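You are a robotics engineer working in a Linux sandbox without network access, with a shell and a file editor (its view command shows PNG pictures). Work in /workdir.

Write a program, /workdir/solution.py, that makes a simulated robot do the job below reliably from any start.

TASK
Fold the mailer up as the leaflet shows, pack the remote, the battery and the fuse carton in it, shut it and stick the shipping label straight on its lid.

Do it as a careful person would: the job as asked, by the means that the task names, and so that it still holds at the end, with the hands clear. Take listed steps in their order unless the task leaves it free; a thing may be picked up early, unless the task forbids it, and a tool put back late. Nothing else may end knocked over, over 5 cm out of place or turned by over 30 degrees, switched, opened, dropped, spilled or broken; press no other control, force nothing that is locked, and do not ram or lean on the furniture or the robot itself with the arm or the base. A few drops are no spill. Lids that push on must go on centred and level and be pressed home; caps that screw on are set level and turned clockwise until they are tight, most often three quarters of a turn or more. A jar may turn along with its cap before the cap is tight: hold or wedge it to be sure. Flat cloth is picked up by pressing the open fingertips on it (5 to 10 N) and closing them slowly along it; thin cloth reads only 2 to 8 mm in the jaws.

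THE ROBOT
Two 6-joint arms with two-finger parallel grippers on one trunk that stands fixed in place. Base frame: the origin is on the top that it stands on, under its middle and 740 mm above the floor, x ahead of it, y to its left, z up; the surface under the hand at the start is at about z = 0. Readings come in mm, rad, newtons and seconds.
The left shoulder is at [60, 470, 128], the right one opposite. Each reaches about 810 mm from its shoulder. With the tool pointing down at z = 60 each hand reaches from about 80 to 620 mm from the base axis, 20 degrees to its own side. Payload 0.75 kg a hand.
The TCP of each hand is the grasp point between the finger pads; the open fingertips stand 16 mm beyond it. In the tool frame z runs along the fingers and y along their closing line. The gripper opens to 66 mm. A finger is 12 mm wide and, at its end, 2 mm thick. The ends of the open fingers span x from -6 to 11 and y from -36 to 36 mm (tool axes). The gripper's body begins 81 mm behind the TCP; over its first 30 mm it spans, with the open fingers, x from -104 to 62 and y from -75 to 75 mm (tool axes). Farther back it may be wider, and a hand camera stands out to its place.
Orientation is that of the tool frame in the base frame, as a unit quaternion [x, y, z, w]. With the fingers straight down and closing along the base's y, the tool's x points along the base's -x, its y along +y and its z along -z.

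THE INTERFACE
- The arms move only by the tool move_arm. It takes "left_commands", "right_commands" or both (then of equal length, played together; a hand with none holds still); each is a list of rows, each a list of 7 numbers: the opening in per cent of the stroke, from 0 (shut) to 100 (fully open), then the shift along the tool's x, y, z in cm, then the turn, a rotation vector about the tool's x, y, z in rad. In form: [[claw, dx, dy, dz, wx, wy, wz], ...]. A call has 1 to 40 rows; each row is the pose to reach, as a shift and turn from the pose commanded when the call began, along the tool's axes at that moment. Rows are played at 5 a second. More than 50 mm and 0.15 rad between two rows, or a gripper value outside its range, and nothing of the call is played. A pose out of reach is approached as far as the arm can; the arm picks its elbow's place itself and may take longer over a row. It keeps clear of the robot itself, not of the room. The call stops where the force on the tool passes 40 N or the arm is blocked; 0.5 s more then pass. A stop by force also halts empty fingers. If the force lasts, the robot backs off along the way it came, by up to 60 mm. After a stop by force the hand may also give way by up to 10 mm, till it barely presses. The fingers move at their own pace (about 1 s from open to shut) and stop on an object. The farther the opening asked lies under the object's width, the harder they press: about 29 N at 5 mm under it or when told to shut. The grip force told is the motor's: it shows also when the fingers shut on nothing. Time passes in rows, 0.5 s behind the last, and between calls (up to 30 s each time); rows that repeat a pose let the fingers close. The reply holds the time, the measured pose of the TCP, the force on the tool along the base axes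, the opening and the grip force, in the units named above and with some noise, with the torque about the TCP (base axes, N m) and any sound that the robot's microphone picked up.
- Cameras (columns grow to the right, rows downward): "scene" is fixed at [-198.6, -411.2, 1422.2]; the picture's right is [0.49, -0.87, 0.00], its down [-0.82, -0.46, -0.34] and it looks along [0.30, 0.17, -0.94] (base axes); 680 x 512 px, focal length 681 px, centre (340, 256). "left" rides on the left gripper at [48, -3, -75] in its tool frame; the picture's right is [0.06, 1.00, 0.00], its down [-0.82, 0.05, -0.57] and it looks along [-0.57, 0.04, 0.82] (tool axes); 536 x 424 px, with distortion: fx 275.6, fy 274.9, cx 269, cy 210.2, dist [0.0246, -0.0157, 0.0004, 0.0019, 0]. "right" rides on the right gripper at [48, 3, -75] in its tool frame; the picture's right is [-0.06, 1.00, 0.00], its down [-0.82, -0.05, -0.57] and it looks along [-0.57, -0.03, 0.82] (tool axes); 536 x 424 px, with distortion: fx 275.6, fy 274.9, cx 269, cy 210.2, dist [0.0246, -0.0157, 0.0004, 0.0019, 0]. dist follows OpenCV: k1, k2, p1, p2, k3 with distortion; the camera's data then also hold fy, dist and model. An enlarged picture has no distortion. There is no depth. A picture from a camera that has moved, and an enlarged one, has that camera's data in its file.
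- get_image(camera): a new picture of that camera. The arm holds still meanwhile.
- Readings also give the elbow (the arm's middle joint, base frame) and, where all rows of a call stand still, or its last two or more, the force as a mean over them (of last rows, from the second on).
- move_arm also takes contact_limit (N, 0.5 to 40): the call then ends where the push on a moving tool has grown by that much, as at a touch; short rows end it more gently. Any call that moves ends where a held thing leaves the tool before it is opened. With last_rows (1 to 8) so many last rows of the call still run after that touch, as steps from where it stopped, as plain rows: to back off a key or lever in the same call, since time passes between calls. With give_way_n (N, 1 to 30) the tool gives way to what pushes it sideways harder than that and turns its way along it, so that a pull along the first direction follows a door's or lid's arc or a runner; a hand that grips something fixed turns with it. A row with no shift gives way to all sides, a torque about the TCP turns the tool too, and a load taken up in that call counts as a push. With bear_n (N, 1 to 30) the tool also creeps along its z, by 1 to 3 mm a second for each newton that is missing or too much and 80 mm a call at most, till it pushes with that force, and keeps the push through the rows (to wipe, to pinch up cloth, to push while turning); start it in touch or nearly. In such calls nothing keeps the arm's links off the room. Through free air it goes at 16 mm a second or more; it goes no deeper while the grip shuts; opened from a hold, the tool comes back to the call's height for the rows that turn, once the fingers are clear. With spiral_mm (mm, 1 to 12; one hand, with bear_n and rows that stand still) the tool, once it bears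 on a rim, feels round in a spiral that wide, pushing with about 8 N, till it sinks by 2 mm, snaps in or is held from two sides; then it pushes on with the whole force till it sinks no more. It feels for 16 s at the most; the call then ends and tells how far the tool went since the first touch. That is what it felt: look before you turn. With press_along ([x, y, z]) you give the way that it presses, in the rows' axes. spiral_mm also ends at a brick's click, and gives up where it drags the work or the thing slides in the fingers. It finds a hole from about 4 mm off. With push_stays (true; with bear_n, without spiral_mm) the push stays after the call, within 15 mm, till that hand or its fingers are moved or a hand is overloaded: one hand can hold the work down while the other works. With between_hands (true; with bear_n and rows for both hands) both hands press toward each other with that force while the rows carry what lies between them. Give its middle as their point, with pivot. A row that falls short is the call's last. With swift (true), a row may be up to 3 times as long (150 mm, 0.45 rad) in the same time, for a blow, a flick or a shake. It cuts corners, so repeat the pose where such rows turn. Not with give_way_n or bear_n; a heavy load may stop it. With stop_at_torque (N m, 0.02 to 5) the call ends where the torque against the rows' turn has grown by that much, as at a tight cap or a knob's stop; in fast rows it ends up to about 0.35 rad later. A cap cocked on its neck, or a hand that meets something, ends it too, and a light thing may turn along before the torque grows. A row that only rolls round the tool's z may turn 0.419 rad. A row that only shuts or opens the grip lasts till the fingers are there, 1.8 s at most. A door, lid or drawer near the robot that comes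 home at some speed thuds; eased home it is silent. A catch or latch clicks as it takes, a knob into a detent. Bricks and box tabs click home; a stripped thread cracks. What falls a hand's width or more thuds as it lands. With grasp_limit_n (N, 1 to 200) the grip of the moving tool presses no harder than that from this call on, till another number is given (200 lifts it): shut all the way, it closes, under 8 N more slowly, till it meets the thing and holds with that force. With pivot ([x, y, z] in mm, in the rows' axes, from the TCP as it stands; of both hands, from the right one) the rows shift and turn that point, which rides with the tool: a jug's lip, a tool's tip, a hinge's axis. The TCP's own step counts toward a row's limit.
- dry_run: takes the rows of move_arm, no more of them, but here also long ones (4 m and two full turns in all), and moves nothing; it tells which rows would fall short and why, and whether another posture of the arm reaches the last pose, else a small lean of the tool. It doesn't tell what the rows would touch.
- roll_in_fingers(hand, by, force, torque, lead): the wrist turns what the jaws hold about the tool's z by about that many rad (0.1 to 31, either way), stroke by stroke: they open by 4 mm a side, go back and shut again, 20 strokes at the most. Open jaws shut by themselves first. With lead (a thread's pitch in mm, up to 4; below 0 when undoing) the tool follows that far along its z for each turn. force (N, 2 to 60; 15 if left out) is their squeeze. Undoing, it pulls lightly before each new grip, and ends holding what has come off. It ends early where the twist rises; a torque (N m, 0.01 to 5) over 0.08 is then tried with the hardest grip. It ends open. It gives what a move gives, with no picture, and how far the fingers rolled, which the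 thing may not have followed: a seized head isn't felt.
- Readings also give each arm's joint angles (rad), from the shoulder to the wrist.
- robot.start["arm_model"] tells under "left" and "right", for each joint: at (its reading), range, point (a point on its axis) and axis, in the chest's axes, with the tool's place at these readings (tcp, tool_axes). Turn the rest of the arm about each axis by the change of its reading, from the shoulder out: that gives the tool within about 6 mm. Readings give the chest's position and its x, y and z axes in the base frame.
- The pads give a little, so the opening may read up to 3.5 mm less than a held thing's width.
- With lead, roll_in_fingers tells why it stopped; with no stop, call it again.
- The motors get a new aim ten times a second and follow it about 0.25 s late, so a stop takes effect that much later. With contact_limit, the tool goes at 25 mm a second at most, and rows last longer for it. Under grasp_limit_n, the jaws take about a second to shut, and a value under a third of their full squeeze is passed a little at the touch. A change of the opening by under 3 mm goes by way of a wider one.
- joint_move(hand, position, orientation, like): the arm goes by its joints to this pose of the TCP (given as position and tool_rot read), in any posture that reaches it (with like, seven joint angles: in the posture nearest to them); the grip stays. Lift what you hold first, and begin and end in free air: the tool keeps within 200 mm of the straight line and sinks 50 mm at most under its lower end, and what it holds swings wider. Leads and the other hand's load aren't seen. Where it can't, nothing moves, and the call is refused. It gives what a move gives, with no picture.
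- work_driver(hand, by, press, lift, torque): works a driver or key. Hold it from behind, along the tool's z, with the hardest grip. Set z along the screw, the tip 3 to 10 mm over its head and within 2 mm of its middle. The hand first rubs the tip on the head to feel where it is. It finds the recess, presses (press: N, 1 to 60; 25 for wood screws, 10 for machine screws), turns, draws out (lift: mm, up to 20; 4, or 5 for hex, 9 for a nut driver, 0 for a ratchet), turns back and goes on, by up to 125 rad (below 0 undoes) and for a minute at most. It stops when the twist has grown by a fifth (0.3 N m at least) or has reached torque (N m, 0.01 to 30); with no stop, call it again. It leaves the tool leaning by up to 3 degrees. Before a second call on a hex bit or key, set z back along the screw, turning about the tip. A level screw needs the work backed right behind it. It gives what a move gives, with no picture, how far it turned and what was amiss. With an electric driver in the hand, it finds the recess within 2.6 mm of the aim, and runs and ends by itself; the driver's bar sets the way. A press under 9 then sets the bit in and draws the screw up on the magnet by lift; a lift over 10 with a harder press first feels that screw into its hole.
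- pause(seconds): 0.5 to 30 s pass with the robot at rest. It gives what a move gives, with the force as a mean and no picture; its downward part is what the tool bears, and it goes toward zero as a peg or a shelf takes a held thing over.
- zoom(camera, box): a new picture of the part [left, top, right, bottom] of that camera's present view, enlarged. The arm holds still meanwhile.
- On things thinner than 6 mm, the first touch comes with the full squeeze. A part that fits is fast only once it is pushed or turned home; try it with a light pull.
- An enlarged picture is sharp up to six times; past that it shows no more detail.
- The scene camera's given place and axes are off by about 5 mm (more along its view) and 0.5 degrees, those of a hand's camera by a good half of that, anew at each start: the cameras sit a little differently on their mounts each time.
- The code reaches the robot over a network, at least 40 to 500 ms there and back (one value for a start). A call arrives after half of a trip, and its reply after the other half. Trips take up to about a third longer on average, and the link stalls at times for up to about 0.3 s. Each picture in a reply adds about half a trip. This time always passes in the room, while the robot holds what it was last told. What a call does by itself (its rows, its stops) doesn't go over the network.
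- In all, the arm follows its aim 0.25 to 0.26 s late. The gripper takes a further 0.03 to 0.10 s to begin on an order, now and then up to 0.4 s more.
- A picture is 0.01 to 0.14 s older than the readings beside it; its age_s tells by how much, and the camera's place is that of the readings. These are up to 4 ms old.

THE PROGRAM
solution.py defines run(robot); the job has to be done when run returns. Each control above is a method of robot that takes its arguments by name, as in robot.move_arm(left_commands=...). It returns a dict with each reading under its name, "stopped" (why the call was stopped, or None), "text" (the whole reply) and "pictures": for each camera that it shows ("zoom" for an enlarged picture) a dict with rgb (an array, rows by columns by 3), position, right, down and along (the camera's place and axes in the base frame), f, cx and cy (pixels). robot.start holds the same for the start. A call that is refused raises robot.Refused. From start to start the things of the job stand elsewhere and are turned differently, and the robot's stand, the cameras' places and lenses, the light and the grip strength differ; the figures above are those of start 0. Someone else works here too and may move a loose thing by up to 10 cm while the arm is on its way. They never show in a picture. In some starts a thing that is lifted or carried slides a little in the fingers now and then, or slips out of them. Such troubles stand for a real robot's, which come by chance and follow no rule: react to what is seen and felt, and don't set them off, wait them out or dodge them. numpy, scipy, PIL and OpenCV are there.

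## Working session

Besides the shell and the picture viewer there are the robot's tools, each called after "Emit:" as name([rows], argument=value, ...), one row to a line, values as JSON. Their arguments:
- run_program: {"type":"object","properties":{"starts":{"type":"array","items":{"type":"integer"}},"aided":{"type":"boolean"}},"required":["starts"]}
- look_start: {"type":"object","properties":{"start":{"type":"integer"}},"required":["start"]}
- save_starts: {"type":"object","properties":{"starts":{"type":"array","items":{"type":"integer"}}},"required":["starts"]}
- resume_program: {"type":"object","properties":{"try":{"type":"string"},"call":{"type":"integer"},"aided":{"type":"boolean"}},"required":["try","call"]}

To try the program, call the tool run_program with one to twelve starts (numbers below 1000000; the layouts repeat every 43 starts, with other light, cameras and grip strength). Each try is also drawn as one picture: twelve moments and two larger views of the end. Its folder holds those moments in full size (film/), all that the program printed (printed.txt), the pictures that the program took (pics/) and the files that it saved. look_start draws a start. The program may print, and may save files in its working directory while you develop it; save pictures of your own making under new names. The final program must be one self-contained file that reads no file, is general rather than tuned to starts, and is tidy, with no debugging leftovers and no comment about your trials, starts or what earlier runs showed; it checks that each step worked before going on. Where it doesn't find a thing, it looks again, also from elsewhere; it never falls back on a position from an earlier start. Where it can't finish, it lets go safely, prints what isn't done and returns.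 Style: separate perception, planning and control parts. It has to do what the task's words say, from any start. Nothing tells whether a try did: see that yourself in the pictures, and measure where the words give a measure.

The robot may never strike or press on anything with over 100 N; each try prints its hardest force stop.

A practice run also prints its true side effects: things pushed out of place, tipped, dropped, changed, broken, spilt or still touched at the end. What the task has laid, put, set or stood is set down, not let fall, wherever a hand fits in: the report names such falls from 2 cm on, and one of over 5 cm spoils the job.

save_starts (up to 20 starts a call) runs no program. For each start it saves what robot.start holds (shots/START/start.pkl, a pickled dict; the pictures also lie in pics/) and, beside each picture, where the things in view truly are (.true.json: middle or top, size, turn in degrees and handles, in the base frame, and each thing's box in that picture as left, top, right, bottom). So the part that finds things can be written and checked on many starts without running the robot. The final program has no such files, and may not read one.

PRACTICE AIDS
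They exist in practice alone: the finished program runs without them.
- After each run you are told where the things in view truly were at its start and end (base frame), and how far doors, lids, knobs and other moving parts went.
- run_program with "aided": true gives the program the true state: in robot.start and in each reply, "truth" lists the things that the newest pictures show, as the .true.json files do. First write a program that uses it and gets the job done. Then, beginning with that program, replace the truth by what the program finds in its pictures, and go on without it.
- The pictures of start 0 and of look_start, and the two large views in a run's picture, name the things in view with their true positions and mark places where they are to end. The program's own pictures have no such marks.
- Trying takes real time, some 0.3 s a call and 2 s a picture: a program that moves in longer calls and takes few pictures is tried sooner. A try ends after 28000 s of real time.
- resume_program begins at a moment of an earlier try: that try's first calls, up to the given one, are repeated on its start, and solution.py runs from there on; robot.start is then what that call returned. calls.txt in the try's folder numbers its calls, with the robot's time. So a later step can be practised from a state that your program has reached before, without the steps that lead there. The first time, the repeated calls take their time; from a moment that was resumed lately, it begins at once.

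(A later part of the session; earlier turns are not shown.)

```bash
cd /workdir; cat runs/057_start431/out.txt | cut -c1-260 | tail -50; echo; tail -5 runs/057_start438/out.txt | cut -c1-400; cat tools/mv.sh
```

```text
@19 set_up
  slide to [300.  60. -83.]
  #22 saw remote err(-1,-1,-0.2)
  #24 saw remote err(-0,-1,-0.3)
  park remote (520,380,76.5)
  #37 saw fuse carton err(1,-1,0.3)
  #39 saw fuse carton err(1,-0,0.2)
  park fuse carton (328,396,44.0)
  #58 117s (371,20,-41.6) d(3,1,1.2) feL-4
  #66 144s (299,58,-82.3) d(2,-1,0.7) feL1
calib 8 / 8 (300,59,-82.3) gauge (5,-5,-0.2)
@78 raise_front
  by right slack 21
  #92 196s (301,60,-82.6) d(-0,2,-0.3) F84 feR-6 feL-6
@92 raise_back
  by left slack 15
  #112 249s (300,60,-81.4) d(-0,-1,1.2) F78 B80 L2 T-5 iL-4 wL13
@112 fold_ears
  by left slack 26
  #126 298s (300,58,-82.0) d(1,-1,-0.6) F73 B60 L-2 beL76 feL85 wL59
@126 fold_ears
  by right slack 41
  #140 346s (299,58,-81.9) d(-0,-1,0.1) F73 B63 beR75 feR84
@140 break_side
  by left slack 28
  #152 373s (297,55,-82.8) d(3,-2,-0.9) F85 oL25 iL-4
@152 roll_side
  by left slack 23
   >> 175 ['heard: click, click']
  #184 444s (300,55,-84.3) d(0,2,-1.6) B84 oL90 rL87 iL93 beL90 feL90 wL50
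@184 break_side
  by right slack 20
  #196 471s (299,58,-84.0) d(-3,-0,0.3) F89 oR25
@196 roll_side
  by right slack 18
   >> 208 ['heard: click, click']
  #217 517s (303,54,-86.1) d(5,3,-2.1) F89 oR90 rR87 iR93 beR90 feR90
@217 fold_wing
  by left slack 26
  #228 545s (303,54,-86.1) d(0,0,0.0) wL47
@228 fold_wing
  by left slack 26
  #239 575s (303,53,-86.0) d(0,0,0.1) wL47
@239 fold_wing
  by left slack 26
  #250 605s (303,53,-86.1) d(0,-0,-0.1) wL47
@250 fold_wing
  by left slack 26
  GET CLEAR None
END 609s real 1135s F89 B84 T-3 oR90 rR90 iR90 beR90 feR90 oL90 rL83 iL96 beL90 feL90 wL48 | rem[-314  237    8] 163 t0 bat[-181 -177    8] 44 t0 fus[-340   48    8] 130 t0 shi[403  73  75] 4 t0

  by left slack 76
  #384 983s (271,33,-96.9) d(0,0,-0.0)  ERR(-0,0,-0.1) wL12
@384 inspect
  label fit (3,-2,-0.9)
END 983s real 1864s F88 B84 L98 T81 oR90 rR91 iR88 beR90 feR90 wR89 oL90 rL89 iL91 beL90 feL90 wL94 | rem[-52   6  11] 1 t0 bat[58  3 11] -179 t0 fus[ 8  1 11] -0 t0 shi[18  6 72] 180 t2
#!/bin/bash
# mv.sh run_start from to [parts regex]
awk -v a=$2 -v b=$3 '/^#/{n=substr($1,2)+0; if(n>=a&&n<=b)print}' /workdir/runs/$1/moves.txt | python3 -c "
import sys,re
for l in sys.stdin:
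    a,b=l.split('|'); a=re.sub(r'-?\d+\.\d*',lambda m:str(round(float(m[0]))),a); a=re.sub(r' \d+s \w*:',' :',a).replace(' ]',']')
    print(a.strip(),'|',*re.findall(r'\[.*\] \S+',b.replace(',','')),*re.findall(r'\b(?:${4:-[a-zA-Z]+})-?\d+',b))"
```

```bash
cd /workdir; cat src/50_job.py
```

```text
# ======================================================================
# The job: look, do the next step, look whether it worked
# ======================================================================
class Job:
    TRIES = 4

    def __init__(self, robot):
        self.rig, self.tries, self.rounds = Rig(robot), Counter(), []
        self.mailer = self.label = self.fixed = self.load = self.pinch = None
        self.items, self.packed, self.views = {}, {}, []

    def count(self, *what, most=TRIES):
        self.tries[what] += 1
        if self.tries[what] > most:
            raise CannotGoOn('this kept failing: ' + ' '.join(what).replace('_', ' '))

    def persist(self, stage):
        """Does a stage. After a blocked move the hands get clear, and the stage goes on from what is seen then."""
        while True:
            with suppress(Blocked):
                return stage()
            self.count('move the hands', most=6)
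            with suppress(Blocked):
                self.get_clear()
                if self.fixed:
                    self.observe(self.mailer)

    def get_clear(self):
        with suppress(Blocked):
            if self.load:
                self.set_down(*self.load)
        self.rig.let_go()

    @property
    def room(self):
        return furnish(self.fixed, self.items, self.label)

    @property
    def surroundings(self):
        return with_mailer(self.room, self.mailer)

    def go_home(self):
        homes = with_both_hands(HOME, self.station)
        for hand in HANDS:
            if arms_meet(hand, [self.rig[hand].aim], *homes[OTHER[hand]]):
                self.rig.swing(hand, *homes[hand])
        self.rig.move(homes, FAST, 0.73, by_joints=True)

    @property
    def from_home(self):
        homes = with_both_hands(HOME, self.station)
        return max(np.linalg.norm(self.rig[hand].aim.frame.p - home.frame.p) for hand, (home,) in homes.items())

    @property
    def station(self):
        """The frame nearest to the mailer's in which both hands have room to stand by."""
        here = pose_of(self.mailer.frame)
        poses = np.r_[[here], STATIONS] if abs(wrap(here[2] - BEST_STATION[2])) < 0.7 else STATIONS
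        slack = self.fixed.slack(with_both_hands(HOME), poses)
        detour = np.linalg.norm((poses - here)[:, :2], axis=1) + np.abs(poses[:, 2] - BEST_STATION[2])
        return on_table(*poses[np.argmin(detour + 50 * np.maximum(-5 - slack, 0))])

    # ---- Looking
    def look_from(self, ways, frame):
        views = []
        for w in ways:
            self.rig.move(with_both_hands(w, frame), FAST, learn=0.4 * (w is not HOME))
            views += [self.rig.look(hand) for hand in HANDS]
        return views

    def calibrate(self, views):
        """Learns the arms' errors from views of the flat mailer, and with them its exact place."""
        rig = self.rig
        self.rounds.append([])
        for _ in range(2):
            found = [(view, locate_camera(view, self.mailer.frame)) for view in views]
            self.rounds[-1] = [(view.hand, view.q, *place) for view, place in found if place]
            models, shift = fit_arms(self.rounds, {hand: rig[hand].mount for hand in HANDS})
            self.mailer = Mailer(shift @ self.mailer.frame)
            for hand, arm in rig.arms.items():
                arm.model, arm.aim = models[hand], Way(models[hand].frame(arm.wanted), arm.aim.opening)
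            for view in views:
                view.frame = rig[view.hand].camera(view.q)
            if len(self.rounds[-1]) > 0.8 * len(views):
                break

    def survey(self):
        """Finds the mailer, the items, the label and the free table."""
        rig, middle = self.rig, on_table(*BEST_STATION)
        views, overviews = [], []
        for w in SURVEY:
            views += self.look_from([w], middle)
            if w in (SURVEY[0], SURVEY[-1]):
                overviews.append(rig.overview())
        for hand, arm in rig.arms.items():
            arm.mount = fit_mount([view for view in views if view.hand == hand], arm.mount, STROKE)
        for view in views:
            rig.hide_fingers(view)
        blank = first_found(map(find_blank, overviews + [rig.scene] + views))
        if blank is None:
            raise CannotGoOn('the mailer is not to be seen')
        self.mailer = Mailer(blank)
        self.calibrate(views)
        located = first_found(locate_camera(view, self.mailer.frame, 0.15) for view in overviews)
        for view in overviews + [rig.scene] if located else ():
            view.frame = located[0]
        views += overviews
        self.items = {name: self.search(name, views) for name in ITEMS}
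        self.label = self.search('label', views + [rig.scene])
        self.fixed = rig.room = fixtures(clear_table(views + [rig.scene]), self.mailer, self.items, self.label)

    def search(self, name, views, near=None, not_at=()):
        """A thing's rough frame; more views from elsewhere are added till it shows."""
        for w in [None, *WIDE_SURVEY]:
            if w:
                self.go_home()
                views += self.look_from([w], on_table(*BEST_STATION)) + [self.rig.overview()]
                self.go_home()
            frame = search_thing(views, name, near, not_at)
            if frame:
                return frame
        raise CannotGoOn(f'the {name} is not to be seen')

    def close_view(self, hand, point, height, camera, opening=STROKE):
        viewpoint = best_viewpoint(self.surroundings, hand, point, height, camera).but(opening=opening)
        if np.linalg.norm(viewpoint.frame.p - self.rig[hand].frame.p) > 200:
            self.rig.swing(hand, near_shoulder(hand, viewpoint, 220))
        self.rig.swing(hand, viewpoint)
        return self.rig.look(hand)

    def withdraw(self, hand):
        aim = self.rig[hand].aim
        self.rig.move({hand: [aim.but(max(110 - aim.frame.p[2], 0)), near_shoulder(hand, aim, 220)]}, FAST)
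        self.go_home()

    def observe(self, expected):
        """Sees from both hands where the mailer stands and how far its creases are folded."""
        before, self.mailer, doubts = self.mailer, expected, [0]
        for _ in range(3):
            if max(doubts) > SURE and before.angles['front'] < WALL_STILL_UP:
                self.mailer = self.mailer.changed(find_blank(self.rig.overview()))
            if self.from_home > 30:
                self.go_home()
            self.views = [self.rig.look(hand) for hand in HANDS]
            self.mailer, doubts = fit_mailer(self.views, expected.changed(self.mailer.frame), before)
            if max(doubts) < SURE and self.from_home < 45:
                return
        if min(doubts) > 3 * SURE:
            raise CannotGoOn('the mailer is not to be made out')

    # ---- Items
    def find_item(self, name):
        """Looks at an item from closer and closer, till it is where it was last seen. Gives the best grip on it."""
        height, close, missed, hand = FAR_LOOK, CLOSE_LOOK, [], None
        while True:
            self.count('look at the', name, most=24)
            last = self.items[name]
            hand, frame, *_ = best_item_grip(self.surroundings, name, last, hand)
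            seen = find_thing(self.close_view(hand, last.p, height, frame.yaw / DEG + 90), name, last.p)
            if seen:
                self.items[name] = seen = seen if np.cos(seen.yaw - frame.yaw) > 0 else seen @ HALF_TURN
                grip = best_item_grip(self.surroundings, name, seen, hand)
                if grip[0] != hand:
                    self.withdraw(hand)
                elif height == close and np.linalg.norm(seen.p - last.p) < 15 and grip[1] is seen:
                    return grip
            elif height < FAR_LOOK:
                close += 20
            else:
                self.withdraw(hand)
                missed_before = [place for place in missed if np.linalg.norm(place - last.p) < 20]
                missed.append(last.p)
                self.items[name] = self.search(name, [self.rig.overview()], missed[0], missed_before)
            height = close if seen else FAR_LOOK

    def pick_up(self, name):
        """Grips an item and lifts it a little. Gives the hand, the item's frame on the table and the hand's lean."""
        rig, squeeze, failed = self.rig, ITEMS[name][0] - 5, 0
        while True:
            self.count('pick up the', name, most=9)
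            hand, frame, lean, slack = self.find_item(name)
            grip = item_grip(name, lean).placed(frame)
            if not rig.has_room(hand, [grip.but(35), grip]):
                slack = -np.inf
            if slack < 4 * failed and self.nudge(hand, name, slack - 12 * failed):
                continue
            rig.perform([({hand: [grip.but(35)]}, dict(speed=FAST, learn=0.4, by_joints=True)),
                         ({hand: [grip]}, dict(speed=60, within=8)),
                         ({hand: [grip.but(0, squeeze)]}, {}),
                         ({hand: [grip.but(32, squeeze)]}, dict(speed=100))])
            if self.holds(hand, name):
                self.load = hand, name, lean, frame
                return hand, frame, lean
            failed += 1
            if rig[hand].aim.opening == squeeze and rig[hand].width > squeeze + 1:
                rig.perform([({hand: [grip.but(2, squeeze)] + [grip.but(2)] * 3 + [grip.but(60)]}, dict(speed=100))])

    def nudge(self, looking, name, slack):
        """Pushes an item out of a tight spot, unless that is tighter still than gripping it there."""
        options = nudges(self.surroundings, name, self.items[name])[3 * self.tries['nudge the', name]:]
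        if options[0][0] < 4 * slack:
            return False
        self.count('nudge the', name, most=6)
        self.withdraw(looking)
        _, hand, ways, pushed = next((option for option in options[:40] if self.rig.has_room(*option[1:3])), options[0])
        self.rig.perform([({hand: [near_shoulder(hand, ways[0], 220), ways[0]]}, dict(speed=FAST, by_joints=True)),
                          ({hand: ways[1:]}, dict(speed=70))])
        self.withdraw(hand)
        self.items[name] = pushed
        return True

    def holds(self, hand, name):
        return -4.2 < self.rig[hand].width - ITEMS[name][0] < 3

    def set_down(self, hand, name, lean, place):
        grip = item_grip(name, lean).but(opening=ITEMS[name][0] - 5).placed(place)
        self.rig.move({hand: [grip.but(30)]})
        with suppress(Blocked):
            self.rig.move({hand: [grip.but(0.5)]}, speed=60)
        self.items[name], self.load = place, None
        self.rig.move({hand: [self.rig[hand].aim.but(opening=grip.opening + 20)]})
        self.withdraw(hand)

    def clear_items(self, wanted):
        """Sets aside the items that lie where these points have to go."""
        for name in self.items:
            if self.room.only(name).gaps(wanted).min() < 14:
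                hand, frame, lean = self.pick_up(name)
                place = parking_place(self.surroundings, name, hand, frame, lean, wanted[wanted[:, 2] < 35])
                self.set_down(hand, name, lean, place)

    def in_mailer(self, *ways):
        return [[w.placed(self.mailer.frame) for w in some] for some in ways]

    def put_in(self, name, place):
        """Carries an item from the table to its place in the box. Tells whether the hand kept hold of it."""
        rig = self.rig
        hand, origin, lean = self.pick_up(name)
        way_in, down, way_out = self.in_mailer(*packing_ways(name, hand, lean, place))
        lifted = near_shoulder(hand, rig[hand].aim, 110)
        rig.move({hand: [lifted]})
        rig.swing(hand, way_in[0])
        try:
            rig.move({hand: way_in[1:]}, learn=0.3)
            return self.lower(hand, name, down, way_out)
        except Blocked:
            if not self.load:
                raise
            rig.move({hand: way_in[::-1]})
            rig.swing(hand, lifted)
            self.set_down(hand, name, lean, origin)
            return False

    def look_into_box(self, name):
        """Looks from above for an item that has slipped. If it is in the box, gives the hand there and its frame."""
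        rig, box = self.rig, self.mailer.frame
        hand = min(HANDS, key=lambda hand: np.linalg.norm(box.p - SHOULDER[hand]))
        way_in = [w.but(12, STROKE).placed(box) for w in packing_ways(name, hand, LEANS[0], Frame())[0]]
        rig.swing(hand, way_in[0])
        rig.move({hand: way_in[1:]}, learn=0.3)
        view = rig.look(hand)
        fallen = find_in_box([view], self.mailer, name) or find_in_box([view, *self.views], self.mailer, name)
        if not fallen:
            rig.move({hand: way_in[::-1]})
            self.go_home()
        return fallen and (hand, fallen)

    def put_right(self, name, place, hand, fallen):
        """Takes up an item that has slipped into the box, and sets it down in its place. Tells whether that worked."""
        rig, box = self.rig, self.mailer.frame
        grip, along = grip_in_box(name, fallen)
        grip, squeeze = grip.placed(box), ITEMS[name][0] - 5
        rig.perform([({hand: [grip.but(90), grip.but(30)]}, dict(learn=0.4)),
                     ({hand: [grip]}, dict(speed=40, within=7)),
                     ({hand: [grip.but(0, squeeze)]}, {}),
                     ({hand: [grip.but(80, squeeze)]}, dict(speed=80))])
        return self.lower(hand, name, *self.in_mailer(*packing_ways(name, hand, LEANS[0], place @ along)[1:]))

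    def lower(self, hand, name, down, way_out):
        """Sets the item down in the box if the hand still has it, and tells whether it had. The hand then leaves."""
        rig = self.rig
        if self.holds(hand, name):
            rig.move({hand: down[:1]}, speed=90, learn=0.3, within=8)
        held = self.holds(hand, name)
        if held:
            rig.move({hand: down[1:]}, speed=40)
            rig.move({hand: way_out[:1]})
        self.load = None
        rig.move({hand: way_out[1 if held else 2:]})
        return held

    def pack_item(self, name):
        """Gives the item's frame in the box. Whenever it slips, it is taken up again from where it lies."""
        place, regrips = packing_place(name, self.packed), 0
        while True:
            fallen = self.look_into_box(name) if self.tries['pack the', name] else None
            self.count('pack the', name, most=8)
            regrips += bool(fallen)
            done = self.put_right(name, place, *fallen) if fallen else self.put_in(name, place)
            self.observe(self.mailer)
            seen = find_in_box(self.views, self.mailer, name) or place
            if (done and leaves_room_for_flap(name, seen)) or regrips > 2:
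                return seen

    def pack(self):
        fixed = self.room.without(*ITEMS)
        if not self.packed:
            self.slide_to(best_station(fixed, last_steps(fixed, self.mailer, self.items, self.label)), 25)
        for name in list(self.items):
            self.packed[name] = self.pack_item(name)
            del self.items[name]
        self.mailer.done.add('packed')

    # ---- Folding
    def slide_to(self, goal, within=12):
        """Moves the mailer to a pose, after the items that are in its way or in that of the coming steps."""
        stalls = 0
        while np.linalg.norm(wrap((pose_of(self.mailer.frame) - goal) / (1000, 1000, 1)) * (1000, 1000, 150)) > within:
            self.count('slide the mailer', most=20)
            mailer, flat = self.mailer, self.mailer.angles['front'] < WALL_STILL_UP
            path, end, moves = plan_slide(self.room, mailer, goal, stalls)
            if end < 1:
                return
            later = [carried(swept(choices[0]), goal[None])[0] for choices, _ in coming_steps(mailer, 9 * flat)]
            hands = [swept(ways) for ways, _ in moves]
            self.clear_items(np.concatenate([*carried(mailer.points(), path), *hands, *later]))
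            stalls += not self.rig.perform(moves)
            self.observe(mailer.changed(on_table(*path[end])))

    def set_up(self):
        """Brings the flat mailer to where both arms can work on it, and calibrates them there."""
        self.go_home()
        self.slide_to(best_station(self.room.without(*ITEMS), coming_steps(self.mailer)))
        pose = pose_of(self.station)[None]
        ways = [w for w in CLOSE_SURVEY if w is HOME or self.room.slack(with_both_hands(w), pose)[0] > 0]
        self.calibrate(self.look_from(ways, self.station))

    def best_plan(self, pose):
        fixed = self.room.without(*ITEMS)
        graded = [(fixed.slack(plan.ways(), pose[None])[0], plan) for plan in next_plans(self.mailer)]
        return max(graded, key=lambda pair: pair[0])

    def do_step(self, step):
        slack, plan = self.best_plan(pose_of(self.mailer.frame))
        if slack < 0 and step is not press_lid and self.mailer.angles['lid'] < 30:
            goal = best_station(self.room.without(*ITEMS), coming_steps(self.mailer))
            if self.best_plan(goal)[0] > slack + 5:
                self.slide_to(goal)
                slack, plan = self.best_plan(pose_of(self.mailer.frame))
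        self.count(step.__name__, plan.hand)
        was_up = self.mailer.angles['outer', SIDE[plan.hand]] > SIDE_UP
        self.clear_items(self.mailer.frame(swept(plan.ways())))
        self.rig.clicks = 0
        made = self.rig.perform(plan.moves, self.mailer.frame)
        unheard = step is roll_side and self.rig.clicks < 2
        self.observe(self.mailer.changed(None, plan.result, plan.done if made and not unheard else ()))
        if unheard and self.mailer.angles['outer', SIDE[plan.hand]] > SIDE_UP and was_up:
            self.mailer = self.mailer.changed(None, plan.result, plan.done)

    def fold(self):
        while step := next_step(self.mailer)[0]:
            self.do_step(step)

    # ---- The label
    def find_label(self):
        """Looks at the label closely. Gives the hand that did."""
        while True:
            self.count('look at the label', most=8)
            hand = min(HANDS, key=lambda hand: np.linalg.norm(self.label.p - SHOULDER[hand]))
            view = self.close_view(hand, self.label.p, 100 + 10 * self.tries['look at the label',], -90 * SIDE[hand])
            seen = find_thing(view, 'label', self.label.p)
            if seen:
                self.label = seen
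                return hand
            self.withdraw(hand)
            self.label = self.search('label', [self.rig.overview()], self.label.p)

    def peel(self):
        """Pinches the label's free end and draws it off the feeder."""
        rig, refused = self.rig, []
        while True:
            looking = self.find_label()
            for _, hand, grip, turns in label_options(self.room, self.label, self.mailer):
                near, pinch, off = ([w.placed(self.label) for w in ways] for ways in peel_label(*grip))
                if (hand, grip) not in refused and rig.has_room(hand, near + pinch + off):
                    break
            else:
                raise CannotGoOn('no hand can get at the label')
            if hand != looking:
                self.withdraw(looking)
            try:
                rig.swing(hand, near[0].but(20), near[0], learn=0.5)
                rig.move({hand: [near[1].but(30)]}, learn=0.5)
                rig.move({hand: near[1:]}, learn=0.4, within=7)
                break
            except Blocked:
                refused.append((hand, grip))
                rig.let_go()
                self.withdraw(hand)
        self.pinch = hand, grip, turns
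        rig.move({hand: pinch}, speed=35)
        if rig[hand].width > 4:  # the free end has buckled and stands crosswise between the fingers
            for opening in (rig[hand].width + 10, 0):
                rig.move({hand: [pinch[-1].but(2, opening)]})
        rig.move({hand: off}, speed=40)
        rig.move({hand: [off[-1].but(50)]})

    def label_slip(self, hand, grip):
        """Shows the hand to the other's camera. Gives how the label has slipped in the fingers; None if unseen."""
        rig, box = self.rig, self.mailer.frame
        shown, expected = show_label(hand, *grip[1:])
        rig.swing(hand, shown.but(20).placed(box), shown.placed(box))
        rig.swing(OTHER[hand], HOME.on_side_of(OTHER[hand]).placed(self.station))
        view, pinch = rig.look(OTHER[hand]), label_pinch(grip[1])
        expected = rig[hand].frame @ shown.frame.inverse() @ expected
        turns = [on_table(0, 0, by * DEG) for by in sorted(range(-75, 76, 15), key=abs)]
        guesses = (expected @ pinch @ turn @ pinch.inverse() for turn in turns)
        seen = first_found(SLABS['label'].fit(view, guess, (12, 6, 3)) for guess in guesses)
        return seen and seen.inverse() @ expected

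    def label_left_behind(self, hand):
        """Whether the label is still on the feeder; if it has slid back there, it is drawn out again."""
        rig = self.rig
        view = self.close_view(hand, self.label.p, 160, -90 * SIDE[hand], opening=0)
        guesses = (self.label @ Frame((0, by, 0)) for by in (0, 15, 30, 45))
        found = first_found(SLABS['label'].fit(view, guess, (14, 7, 4)) for guess in guesses)
        left = found and abs(wrap(found.yaw - self.label.yaw)) < 10 * DEG
        if left and self.label.local(found.p)[1] > 5:
            ways = draw_label(hand, found, self.label)
            rig.perform([({hand: ways[:2]}, dict(learn=0.5, by_joints=True)), ({hand: ways[2:]}, dict(speed=30))])
        rig.swing(hand, near_shoulder(hand, rig[hand].aim, 220))
        return left or find_thing(view, 'label', self.label.p)

    def label_on_lid(self):
        """The label's frame on the lid, as seen from where it should be, or None."""
        target = self.mailer.frame @ label_place(self.mailer.angles)
        found = first_found(SLABS['label'].fit(view, target, (14, 7, 3)) for view in self.views)
        return found and target.inverse() @ found

    def stick(self):
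        """Lays the label on the lid; again and lower, if it clings to the finger."""
        laid = 0
        while not self.label_on_lid():
            if not self.pinch:
                self.peel()
            hand, grip, turns = self.pinch
            slip = self.label_slip(hand, grip)
            if not slip and laid:
                break
            if not slip and self.label_left_behind(hand):
                self.pinch = None
                self.go_home()
                continue
            self.count('lay the label')
            box = self.mailer.frame.shifted(-1.5 * laid * UP)
            plan = max((label_plan(self.mailer, hand, grip, some, slip or Frame()) for some in (turns, 1 - turns)),
                       key=lambda plan: min(laying_slack(self.room, plan, pose_of(box)[None]), -5))
            self.rig.swing(hand, plan.ways()[hand][0].but(30).placed(box))
            laid += self.rig.perform(plan.moves, box)
            self.observe(self.mailer)
        self.go_home()
        self.mailer.done.add('label laid')

    def inspect(self):
        label = self.label_on_lid()
        if not label or abs(label.yaw) > 5 * DEG:
            raise CannotGoOn('the label is not seen to lie straight on the lid')


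def run(robot):
    job = Job(robot)
    stages = [(job.survey, 'finding the things'), (job.set_up, 'placing the mailer'), (job.fold, 'folding the mailer'),
              (job.pack, 'packing the items'), (job.fold, 'shutting the lid'), (job.stick, 'sticking the label on'),
              (job.fold, 'pressing the label down'), (job.inspect, 'checking the parcel')]
    for i, (stage, _) in enumerate(stages):
        try:
            job.persist(stage)
        except (CannotGoOn, robot.Refused) as reason:
            print(f'Stopped: {reason}. Not done: {", ".join(name for _, name in stages[i:])}.')
            job.get_clear()
            return
```

```bash
cd /workdir; tools/mv.sh 057_start431 217 229 'wL|B|L' | cut -c1-260; echo; grep -n "^#22[0-4]" runs/057_start431/moves.txt | cut -c1-600; ls runs/057_start431 runs/057_start431/film; ls runs/057_start431/pics | tail
```

```text
#218 :1430 l[-165 28 128] e[0 1 -2] F[0 1 2] w66 r[3 -13 97] e[-2 0 2] F[11 -6 -2] w0 | [308 60 2] -86 B84 wL50
#219 :1431 r[4 -14 15] e[-1 -1 1] F[-1 0 3] w0 | [308 60 2] -86 B84 wL50
#220 :1431 r[5 -13 3] e[0 0 0] F[-4 1 22] w0 | [308 60 2] -86 B84 wL50
#221 :1445 l[-136 84 124] e[-1 1 0] F[-3 -5 0] w66 | [308 60 2] -86 B84 wL50
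#222 :1446 l[-65 60 138] e[2 -2 2] F[-4 -5 0] w66 r[5 -13 3] e[0 0 0] F[-4 3 23] w0 | [308 60 2] -86 L-5 B84 wL60
#224 :1447 l[-44 66 136] e[-1 0 0] F[-1 -3 -1] w21 | [308 60 2] -86 B84 wL35
#225 :1449 l[-170 36 128] e[0 1 0] F[3 6 -2] w66 r[5 -13 3] e[0 0 0] F[-6 2 25] w0 | [308 60 2] -86 B84 wL48
#226 :1452 l[-231 15 248] e[-1 0 -2] F[-3 -3 -2] w66 r[229 15 249] e[0 0 -1] F[5 -5 -4] w66 | [308 60 2] -86 B84 wL48
#229 :1430 l[-164 29 129] e[0 1 -2] F[1 1 2] w66 r[5 -13 96] e[0 0 1] F[9 -4 -2] w0 | [308 60 2] -86 B84 wL48

207:#220 527s hold_box:1431 r[5 -13 3] e[0.2 -0.3 0.1] F[-4 1 22] w0 | [308, 60, 2] -86 t0 F89 B84 oR90 rR90 iR90 beR90 feR90 iL96 feL90 wL50
208:#221 529s fold_wing:1445 l[-136 84 124] e[-0.9 1.3 -0.1] F[-3 -5 0] w66 | [308, 60, 2] -86 t0 F89 B84 oR90 rR90 iR90 beR90 feR90 iL96 feL90 wL50
209:#222 532s fold_wing:1446 l[-65 60 138] e[1.7 -1.8 1.9] F[-4 -5 0] w66 r[5 -13 3] e[0.2 -0.3 0.1] F[-4 3 23] w0 | [308, 60, 2] -86 t0 F89 L-5 B84 oR90 rR90 iR90 feR90 rL83 iL96 wL60
210:#224 536s fold_wing:1447 l[-44 66 136] e[-1.2 0.3 -0.3] F[-1 -3 -1] w21 | [308, 60, 2] -86 t0 F89 B84 T-3 oR90 rR90 iR90 feR90 iL96 wL35
runs/057_start431:
calls.txt
ck
film
film.png
log.pkl
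moves.txt
out.txt
pics
printed.txt
solution.py

runs/057_start431/film:
00_0s.png
01_29s.png
02_58s.png
03_80s.png
04_117s.png
05_152s.png
06_203s.png
07_261s.png
08_325s.png
09_406s.png
10_504s.png
11_609s.png
269_right.json
269_right.png
280_left.json
280_left.png
281_right.json
281_right.png
292_left.json
292_left.png
293_right.json
293_right.png
```

```bash
cd /workdir; for r in runs/05[357]_start*; do echo -n "$r: "; grep -A3 "fold_wing" $r/out.txt | grep -o "by [a-z]*\|w[LR][0-9]*" | tr '\n' ' '; grep END $r/out.txt | grep -o "w[LR][0-9]*" | tr '\n' ' '; echo; done
```

```text
runs/053_start345: by left wL93 by right wR89 wR89 wL94 
runs/053_start347: by left wL90 by right wR90 wR89 wL91 
runs/053_start348: by left wL92 by right wR90 wR89 wL93 
runs/053_start352: by left wL94 by right wR89 wR89 wL94 
runs/053_start354: by left wL94 by right wR89 wL96 
runs/053_start358: by left wL92 by right wR87 wR89 wL93 
runs/053_start362: by left wL96 by right wR91 wL96 
runs/053_start367: by left wL92 by right wR88 wR89 wL92 
runs/053_start373: by left wL93 by right wR89 wR89 wL93 
runs/053_start381: by right wR89 wL92 
runs/053_start383: 
runs/053_start385: by left wL96 by right wR91 wR90 wL96 
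runs/055_start389: by left wL91 by right wR89 wL92 
runs/055_start393: by left wL94 by right wR90 wL95 
runs/055_start396: by left wL94 by right wR89 wR89 wL95 
runs/055_start398: by left wL91 by right wR89 wL92 
runs/055_start400: by left wL93 by right wR89 wL93 
runs/055_start402: by left wL93 by right wR89 wL94 
runs/055_start407: by left wL93 by right wR90 wR89 wL94 
runs/055_start408: by left wL94 by right wR89 wL96 
runs/055_start411: by left by right wR88 wR89 wL94 
runs/055_start412: by left wL91 by right wR90 wR89 wL92 
runs/055_start426: by left wL94 wL93 wR90 wL94 
runs/055_start427: by left wL96 wL96 wR89 wL96 
runs/057_start431: by left wL47 by left wL47 by left wL47 by left wL48 wL48 
runs/057_start433: by left wL95 by right wR89 wR89 wL96 
runs/057_start434: by left wL95 by right wR87 wR89 wL95 
runs/057_start438: by left wL94 by right wR89 wL94 
runs/057_start442: by left wL92 by right wR89 wL92 
runs/057_start446: by left wL95 wL98 wR89 wL95 
runs/057_start447: by left wL92 by right wR88 wR89 wL92 
runs/057_start449: by left wL94 by right wR89 wR89 wL95 
runs/057_start452: by left wL93 by right wR89 wL94 
runs/057_start456: by left wL92 wL93 wR91 wL93 
runs/057_start462: by left wL93 by right wR90 wR89 wL93 
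runs/057_start463: by left wL93 by right wR89 wR89 wL94 
```

```bash
cd /workdir; for r in runs/05[357]_start*; do echo -n "$r: "; grep "fold_wing" $r/moves.txt | head -4 | python3 -c "
import sys,re
for l in sys.stdin:
    a,b=l.split('|'); print(re.findall(r'[lr]\[[^]]*\]',a)[0], *re.findall(r'\b(?:wL|L|B)-?\d+',b),end=' ; ')
"; echo; done | cut -c1-220; sed -n 220,228p runs/057_start431/calls.txt | cut -c1-200
```

```text
runs/053_start345: 
runs/053_start347: 
runs/053_start348: 
runs/053_start352: 
runs/053_start354: 
runs/053_start358: 
runs/053_start362: 
runs/053_start367: 
runs/053_start373: 
runs/053_start381: 
runs/053_start383: 
runs/053_start385: 
runs/055_start389: 
runs/055_start393: 
runs/055_start396: 
runs/055_start398: 
runs/055_start400: 
runs/055_start402: 
runs/055_start407: 
runs/055_start408: 
runs/055_start411: 
runs/055_start412: 
runs/055_start426: 
runs/055_start427: 
runs/057_start431: 
runs/057_start433: 
runs/057_start434: 
runs/057_start438: 
runs/057_start442: 
runs/057_start446: 
runs/057_start447: 
runs/057_start449: 
runs/057_start452: 
runs/057_start456: 
runs/057_start462: 
runs/057_start463: 
220 526.9 s move_arm
221 528.9 s move_arm
222 532.0 s move_arm
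223 533.8 s move_arm
224 535.9 s move_arm
225 538.9 s move_arm
226 545.4 s move_arm
227 545.7 s get_image
228 546.0 s get_imageTraceback (most recent call last):
  File "<string>", line 4, in <module>
    a,b=l.split('|'); print(re.findall(r'[lr]\[[^]]*\]',a)[0], *re.findall(r'\b(?:wL|L|B)-?\d+',b),end=' ; ')
    ^^^
ValueError: not enough values to unpack (expected 2, got 1)
Traceback (most recent call last):
  File "<string>", line 4, in <module>
    a,b=l.split('|'); print(re.findall(r'[lr]\[[^]]*\]',a)[0], *re.findall(r'\b(?:wL|L|B)-?\d+',b),end=' ; ')
    ^^^
ValueError: not enough values to unpack (expected 2, got 1)
Traceback (most recent call last):
  File "<string>", line 4, in <module>
    a,b=l.split('|'); print(re.findall(r'[lr]\[[^]]*\]',a)[0], *re.findall(r'\b(?:wL|L|B)-?\d+',b),end=' ; ')
    ^^^
ValueError: not enough values to unpack (expected 2, got 1)
Traceback (most recent call last):
  File "<string>", line 4, in <module>
    a,b=l.split('|'); print(re.findall(r'[lr]\[[^]]*\]',a)[0], *re.findall(r'\b(?:wL|L|B)-?\d+',b),end=' ; ')
    ^^^
ValueError: not enough values to unpack (expected 2, got 1)
Traceback (most recent call last):
  File "<string>", line 4, in <module>
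    a,b=l.split('|'); print(re.findall(r'[lr]\[[^]]*\]',a)[0], *re.findall(r'\b(?:wL|L|B)-?\d+',b),end=' ; ')
    ^^^
ValueError: not enough values to unpack (expected 2, got 1)
Traceback (most recent call last):
  File "<string>", line 4, in <module>
    a,b=l.split('|'); print(re.findall(r'[lr]\[[^]]*\]',a)[0], *re.findall(r'\b(?:wL|L|B)-?\d+',b),end=' ; ')
    ^^^
ValueError: not enough values to unpack (expected 2, got 1)
Traceback (most recent call last):
  File "<string>", line 4, in <module>
    a,b=l.split('|'); print(re.findall(r'[lr]\[[^]]*\]',a)[0], *re.findall(r'\b(?:wL|L|B)-?\d+',b),end=' ; ')
    ^^^
ValueError: not enough values to unpack (expected 2, got 1)
Traceback (most recent call last):
  File "<string>", line 4, in <module>
    a,b=l.split('|'); print(re.findall(r'[lr]\[[^]]*\]',a)[0], *re.findall(r'\b(?:wL|L|B)-?\d+',b),end=' ; ')
    ^^^
ValueError: not enough values to unpack (expected 2, got 1)
Traceback (most recent call last):
  File "<string>", line 4, in <module>
    a,b=l.split('|'); print(re.findall(r'[lr]\[[^]]*\]',a)[0], *re.findall(r'\b(?:wL|L|B)-?\d+',b),end=' ; ')
    ^^^
ValueError: not enough values to unpack (expected 2, got 1)
Traceback (most recent call last):
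  File "<string>", line 4, in <module>
    a,b=l.split('|'); print(re.findall(r'[lr]\[[^]]*\]',a)[0], *re.findall(r'\b(?:wL|L|B)-?\d+',b),end=' ; ')
    ^^^
ValueError: not enough values to unpack (expected 2, got 1)
Traceback (most recent call last):
  File "<string>", line 4, in <module>
    a,b=l.split('|'); print(re.findall(r'[lr]\[[^]]*\]',a)[0], *re.findall(r'\b(?:wL|L|B)-?\d+',b),end=' ; ')
    ^^^
ValueError: not enough values to unpack (expected 2, got 1)
Traceback (most recent call last):
  File "<string>", line 4, in <module>
    a,b=l.split('|'); print(re.findall(r'[lr]\[[^]]*\]',a)[0], *re.findall(r'\b(?:wL|L|B)-?\d+',b),end=' ; ')
    ^^^
ValueError: not enough values to unpack (expected 2, got 1)
Traceback (most recent call last):
  File "<string>", line 4, in <module>
    a,b=l.split('|'); print(re.findall(r'[lr]\[[^]]*\]',a)[0], *re.findall(r'\b(?:wL|L|B)-?\d+',b),end=' ; ')
    ^^^
ValueError: not enough values to unpack (expected 2, got 1)
Traceback (most recent call last):
  File "<string>", line 4, in <module>
    a,b=l.split('|'); print(re.findall(r'[lr]\[[^]]*\]',a)[0], *re.findall(r'\b(?:wL|L|B)-?\d+',b),end=' ; ')
    ^^^
ValueError: not enough values to unpack (expected 2, got 1)
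Traceback (most recent call last):
  File "<string>", line 4, in <module>
    a,b=l.split('|'); print(re.findall(r'[lr]\[[^]]*\]',a)[0], *re.findall(r'\b(?:wL|L|B)-?\d+',b),end=' ; ')
    ^^^
ValueError: not enough values to unpack (expected 2, got 1)
Traceback (most recent call last):
  File "<string>", line 4, in <module>
    a,b=l.split('|'); print(re.findall(r'[lr]\[[^]]*\]',a)[0], *re.findall(r'\b(?:wL|L|B)-?\d+',b),end=' ; ')
    ^^^
ValueError: not enough values to unpack (expected 2, got 1)
Traceback (most recent call last):
  File "<string>", line 4, in <module>
    a,b=l.split('|'); print(re.findall(r'[lr]\[[^]]*\]',a)[0], *re.findall(r'\b(?:wL|L|B)-?\d+',b),end=' ; ')
    ^^^
ValueError: not enough values to unpack (expected 2, got 1)
Traceback (most recent call last):
  File "<string>", line 4, in <module>
    a,b=l.split('|'); print(re.findall(r'[lr]\[[^]]*\]',a)[0], *re.findall(r'\b(?:wL|L|B)-?\d+',b),end=' ; ')
    ^^^
ValueError: not enough values to unpack (expected 2, got 1)
Traceback (most recent call last):
  File "<string>", line 4, in <module>
    a,b=l.split('|'); print(re.findall(r'[lr]\[[^]]*\]',a)[0], *re.findall(r'\b(?:wL|L|B)-?\d+',b),end=' ; ')
    ^^^
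ValueError: not enough values to unpack (expected 2, got 1)
Traceback (most recent call last):
  File "<string>", line 4, in <module>
    a,b=l.split('|'); print(re.findall(r'[lr]\[[^]]*\]',a)[0], *re.findall(r'\b(?:wL|L|B)-?\d+',b),end=' ; ')
    ^^^
ValueError: not enough values to unpack (expected 2, got 1)
Traceback (most recent call last):
  File "<string>", line 4, in <module>
    a,b=l.split('|'); print(re.findall(r'[lr]\[[^]]*\]',a)[0], *re.findall(r'\b(?:wL|L|B)-?\d+',b),end=' ; ')
    ^^^
ValueError: not enough values to unpack (expected 2, got 1)
Traceback (most recent call last):
  File "<string>", line 4, in <module>
    a,b=l.split('|'); print(re.findall(r'[lr]\[[^]]*\]',a)[0], *re.findall(r'\b(?:wL|L|B)-?\d+',b),end=' ; ')
    ^^^
ValueError: not enough values to unpack (expected 2, got 1)
Traceback (most recent call last):
  File "<string>", line 4, in <module>
    a,b=l.split('|'); print(re.findall(r'[lr]\[[^]]*\]',a)[0], *re.findall(r'\b(?:wL|L|B)-?\d+',b),end=' ; ')
    ^^^
ValueError: not enough values to unpack (expected 2, got 1)
Traceback (most recent call last):
  File "<string>", line 4, in <module>
    a,b=l.split('|'); print(re.findall(r'[lr]\[[^]]*\]',a)[0], *re.findall(r'\b(?:wL|L|B)-?\d+',b),end=' ; ')
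    ^^^
ValueError: not enough values to unpack (expected 2, got 1)
Traceback (most recent call last):
  File "<string>", line 4, in <module>
    a,b=l.split('|'); print(re.findall(r'[lr]\[[^]]*\]',a)[0], *re.findall(r'\b(?:wL|L|B)-?\d+',b),end=' ; ')
    ^^^
ValueError: not enough values to unpack (expected 2, got 1)
Traceback (most recent call last):
  File "<string>", line 4, in <module>
    a,b=l.split('|'); print(re.findall(r'[lr]\[[^]]*\]',a)[0], *re.findall(r'\b(?:wL|L|B)-?\d+',b),end=' ; ')
    ^^^
ValueError: not enough values to unpack (expected 2, got 1)
Traceback (most recent call last):
  File "<string>", line 4, in <module>
    a,b=l.split('|'); print(re.findall(r'[lr]\[[^]]*\]',a)[0], *re.findall(r'\b(?:wL|L|B)-?\d+',b),end=' ; ')
    ^^^
ValueError: not enough values to unpack (expected 2, got 1)
Traceback (most recent call last):
  File "<string>", line 4, in <module>
    a,b=l.split('|'); print(re.findall(r'[lr]\[[^]]*\]',a)[0], *re.findall(r'\b(?:wL|L|B)-?\d+',b),end=' ; ')
    ^^^
ValueError: not enough values to unpack (expected 2, got 1)
Traceback (most recent call last):
  File "<string>", line 4, in <module>
    a,b=l.split('|'); print(re.findall(r'[lr]\[[^]]*\]',a)[0], *re.findall(r'\b(?:wL|L|B)-?\d+',b),end=' ; ')
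    ^^^
ValueError: not enough values to unpack (expected 2, got 1)
Traceback (most recent call last):
  File "<string>", line 4, in <module>
    a,b=l.split('|'); print(re.findall(r'[lr]\[[^]]*\]',a)[0], *re.findall(r'\b(?:wL|L|B)-?\d+',b),end=' ; ')
    ^^^
ValueError: not enough values to unpack (expected 2, got 1)
Traceback (most recent call last):
  File "<string>", line 4, in <module>
    a,b=l.split('|'); print(re.findall(r'[lr]\[[^]]*\]',a)[0], *re.findall(r'\b(?:wL|L|B)-?\d+',b),end=' ; ')
    ^^^
ValueError: not enough values to unpack (expected 2, got 1)
Traceback (most recent call last):
  File "<string>", line 4, in <module>
    a,b=l.split('|'); print(re.findall(r'[lr]\[[^]]*\]',a)[0], *re.findall(r'\b(?:wL|L|B)-?\d+',b),end=' ; ')
    ^^^
ValueError: not enough values to unpack (expected 2, got 1)
Traceback (most recent call last):
  File "<string>", line 4, in <module>
    a,b=l.split('|'); print(re.findall(r'[lr]\[[^]]*\]',a)[0], *re.findall(r'\b(?:wL|L|B)-?\d+',b),end=' ; ')
    ^^^
ValueError: not enough values to unpack (expected 2, got 1)
Traceback (most recent call last):
  File "<string>", line 4, in <module>
    a,b=l.split('|'); print(re.findall(r'[lr]\[[^]]*\]',a)[0], *re.findall(r'\b(?:wL|L|B)-?\d+',b),end=' ; ')
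    ^^^
ValueError: not enough values to unpack (expected 2, got 1)
Traceback (most recent call last):
  File "<string>", line 4, in <module>
    a,b=l.split('|'); print(re.findall(r'[lr]\[[^]]*\]',a)[0], *re.findall(r'\b(?:wL|L|B)-?\d+',b),end=' ; ')
    ^^^
ValueError: not enough values to unpack (expected 2, got 1)
```

```bash
cd /workdir; python3 tools/mont.py /tmp/a.png 2 1.2 runs/057_start431/pics/292_left.png runs/057_start431/pics/293_right.png runs/057_start431/film/11_609s.png runs/057_start431/film/10_504s.png; sed -n 1,75p src/25_mailer.py
```

```text
# ---- The mailer as it folds: its die line, hinged at the creases, is matched to the pictures
CREASES = list(PANELS)[1:]
FOLD_RANGE = {'front': (-4, 110), 'back': (-4, 110), 'lid': (-30, 110)}
SLIDES = np.eye(3, 3 + len(CREASES)) * vec(1, 1, 0.4)[:, None]
SURE = 0.04


class Sheet:
    """The die line's corners and edges, for a state: the pose (x, y, degrees) followed by the creases' angles."""
    MIDDLE = 350

    def __init__(self):
        outlines = [np.array([(u, v, CARD / 2) for u, v in panel[3]]) for panel in PANELS.values()]
        rims = [along_edges(outline, 7, 4) for outline in outlines]
        self.corners, self.splits = np.concatenate(outlines), np.cumsum([len(outline) for outline in outlines])[:-1]
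        self.points, self.directions = (np.concatenate(part) for part in zip(*rims))
        self.corner_panel = np.repeat(np.arange(len(PANELS)), [len(outline) for outline in outlines])
        self.panel = np.repeat(np.arange(len(PANELS)), [len(points) for points, _ in rims])
        self.outward = np.cross(self.directions, UP)
        self.chart = np.full((2 * self.MIDDLE + 1,) * 2, -1, 'i2')
        for i, outline in enumerate(outlines):
            cv2.fillPoly(self.chart, [(outline[:, :2] + self.MIDDLE).round().astype('i4')], i)
        self.parents = np.array([-2] + [list(PANELS).index(PANELS[name][0]) for name in CREASES])
        beside = self.panel_at(self.points + 1.4 * self.outward)
        child = beside * (beside > 0) * (self.parents[beside] == self.panel)
        self.hinge = np.where(self.parents[self.panel] == beside, self.panel, child)

    def panel_at(self, flat):
        cells = np.clip(flat[..., :2] + self.MIDDLE + 0.5, 0, 2 * self.MIDDLE).astype(int)
        return self.chart[cells[..., 1], cells[..., 0]]

    def frames(self, state):
        frames = [on_table(state[0], state[1], state[2] * DEG)]
        for name, parent, angle in zip(CREASES, self.parents[1:], state[3:]):
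            frames.append(frames[parent] @ crease(name, angle))
        return np.array([f.R for f in frames]), np.array([f.p for f in frames])

    @staticmethod
    def placed(frames, flat, panel):
        return np.einsum('nij,nj->ni', frames[0][panel], flat) + frames[1][panel]

    def edges(self, view, state, frames):
        """The edge points that a view should show, as they lie flat, and their numbers."""
        R, p = frames
        eyes = np.einsum('ki,kij->kj', view.frame.p - p, R)
        to_eye = eyes[self.panel] - self.points
        flat = self.points - np.outer(np.sign(to_eye[:, 2] * (to_eye * self.outward).sum(1)), UP * CARD / 2)
        some = np.flatnonzero((self.hinge == 0) | (np.abs(state[2 + self.hinge]) > 25))
        points = self.placed(frames, flat[some], self.panel[some])
        rays = (points - view.frame.p) @ R
        share = (CARD / 2 - eyes[:, 2:]) / (rays[..., 2] + 1e-9)
        crossed = self.panel_at(eyes[:, None] + rays * share[..., None]) == np.arange(len(R))[:, None]
        some = some[~(crossed & (share > 0) & (share < 0.98)).any(0)]
        return flat[some], some


SHEET = Sheet()


class Evidence:
    """What one view says for or against a state of the mailer."""
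    WAYS = 8

    def __init__(self, view):
        self.view = view
        self.votes = (np.where(view.card, 1, -1) * view.free).astype('f4')
        table = cv2.findNonZero(cv2.erode(view.table.astype('u1'), np.ones((15, 15))))
        self.over_table = table is not None and cv2.fillConvexPoly(0 * view.free, cv2.convexHull(table), 1) > 0
        layers = np.log(view.rgb[..., 0] + 15), 2.5 * view.hue
        gx, gy = (np.array([cv2.Sobel(layer, -1, *order, scale=1 / 8) for layer in layers])
                  for order in ((1, 0), (0, 1)))
        self.edginess = []
        for angle in np.arange(self.WAYS) * np.pi / self.WAYS:
            across, along = (np.abs(gy * np.cos(a) - gx * np.sin(a)) for a in (angle, angle + np.pi / 2))
            strength = np.clip((across - along).max(0) / 0.03 - 0.3, 0, 1).astype('f4')
```

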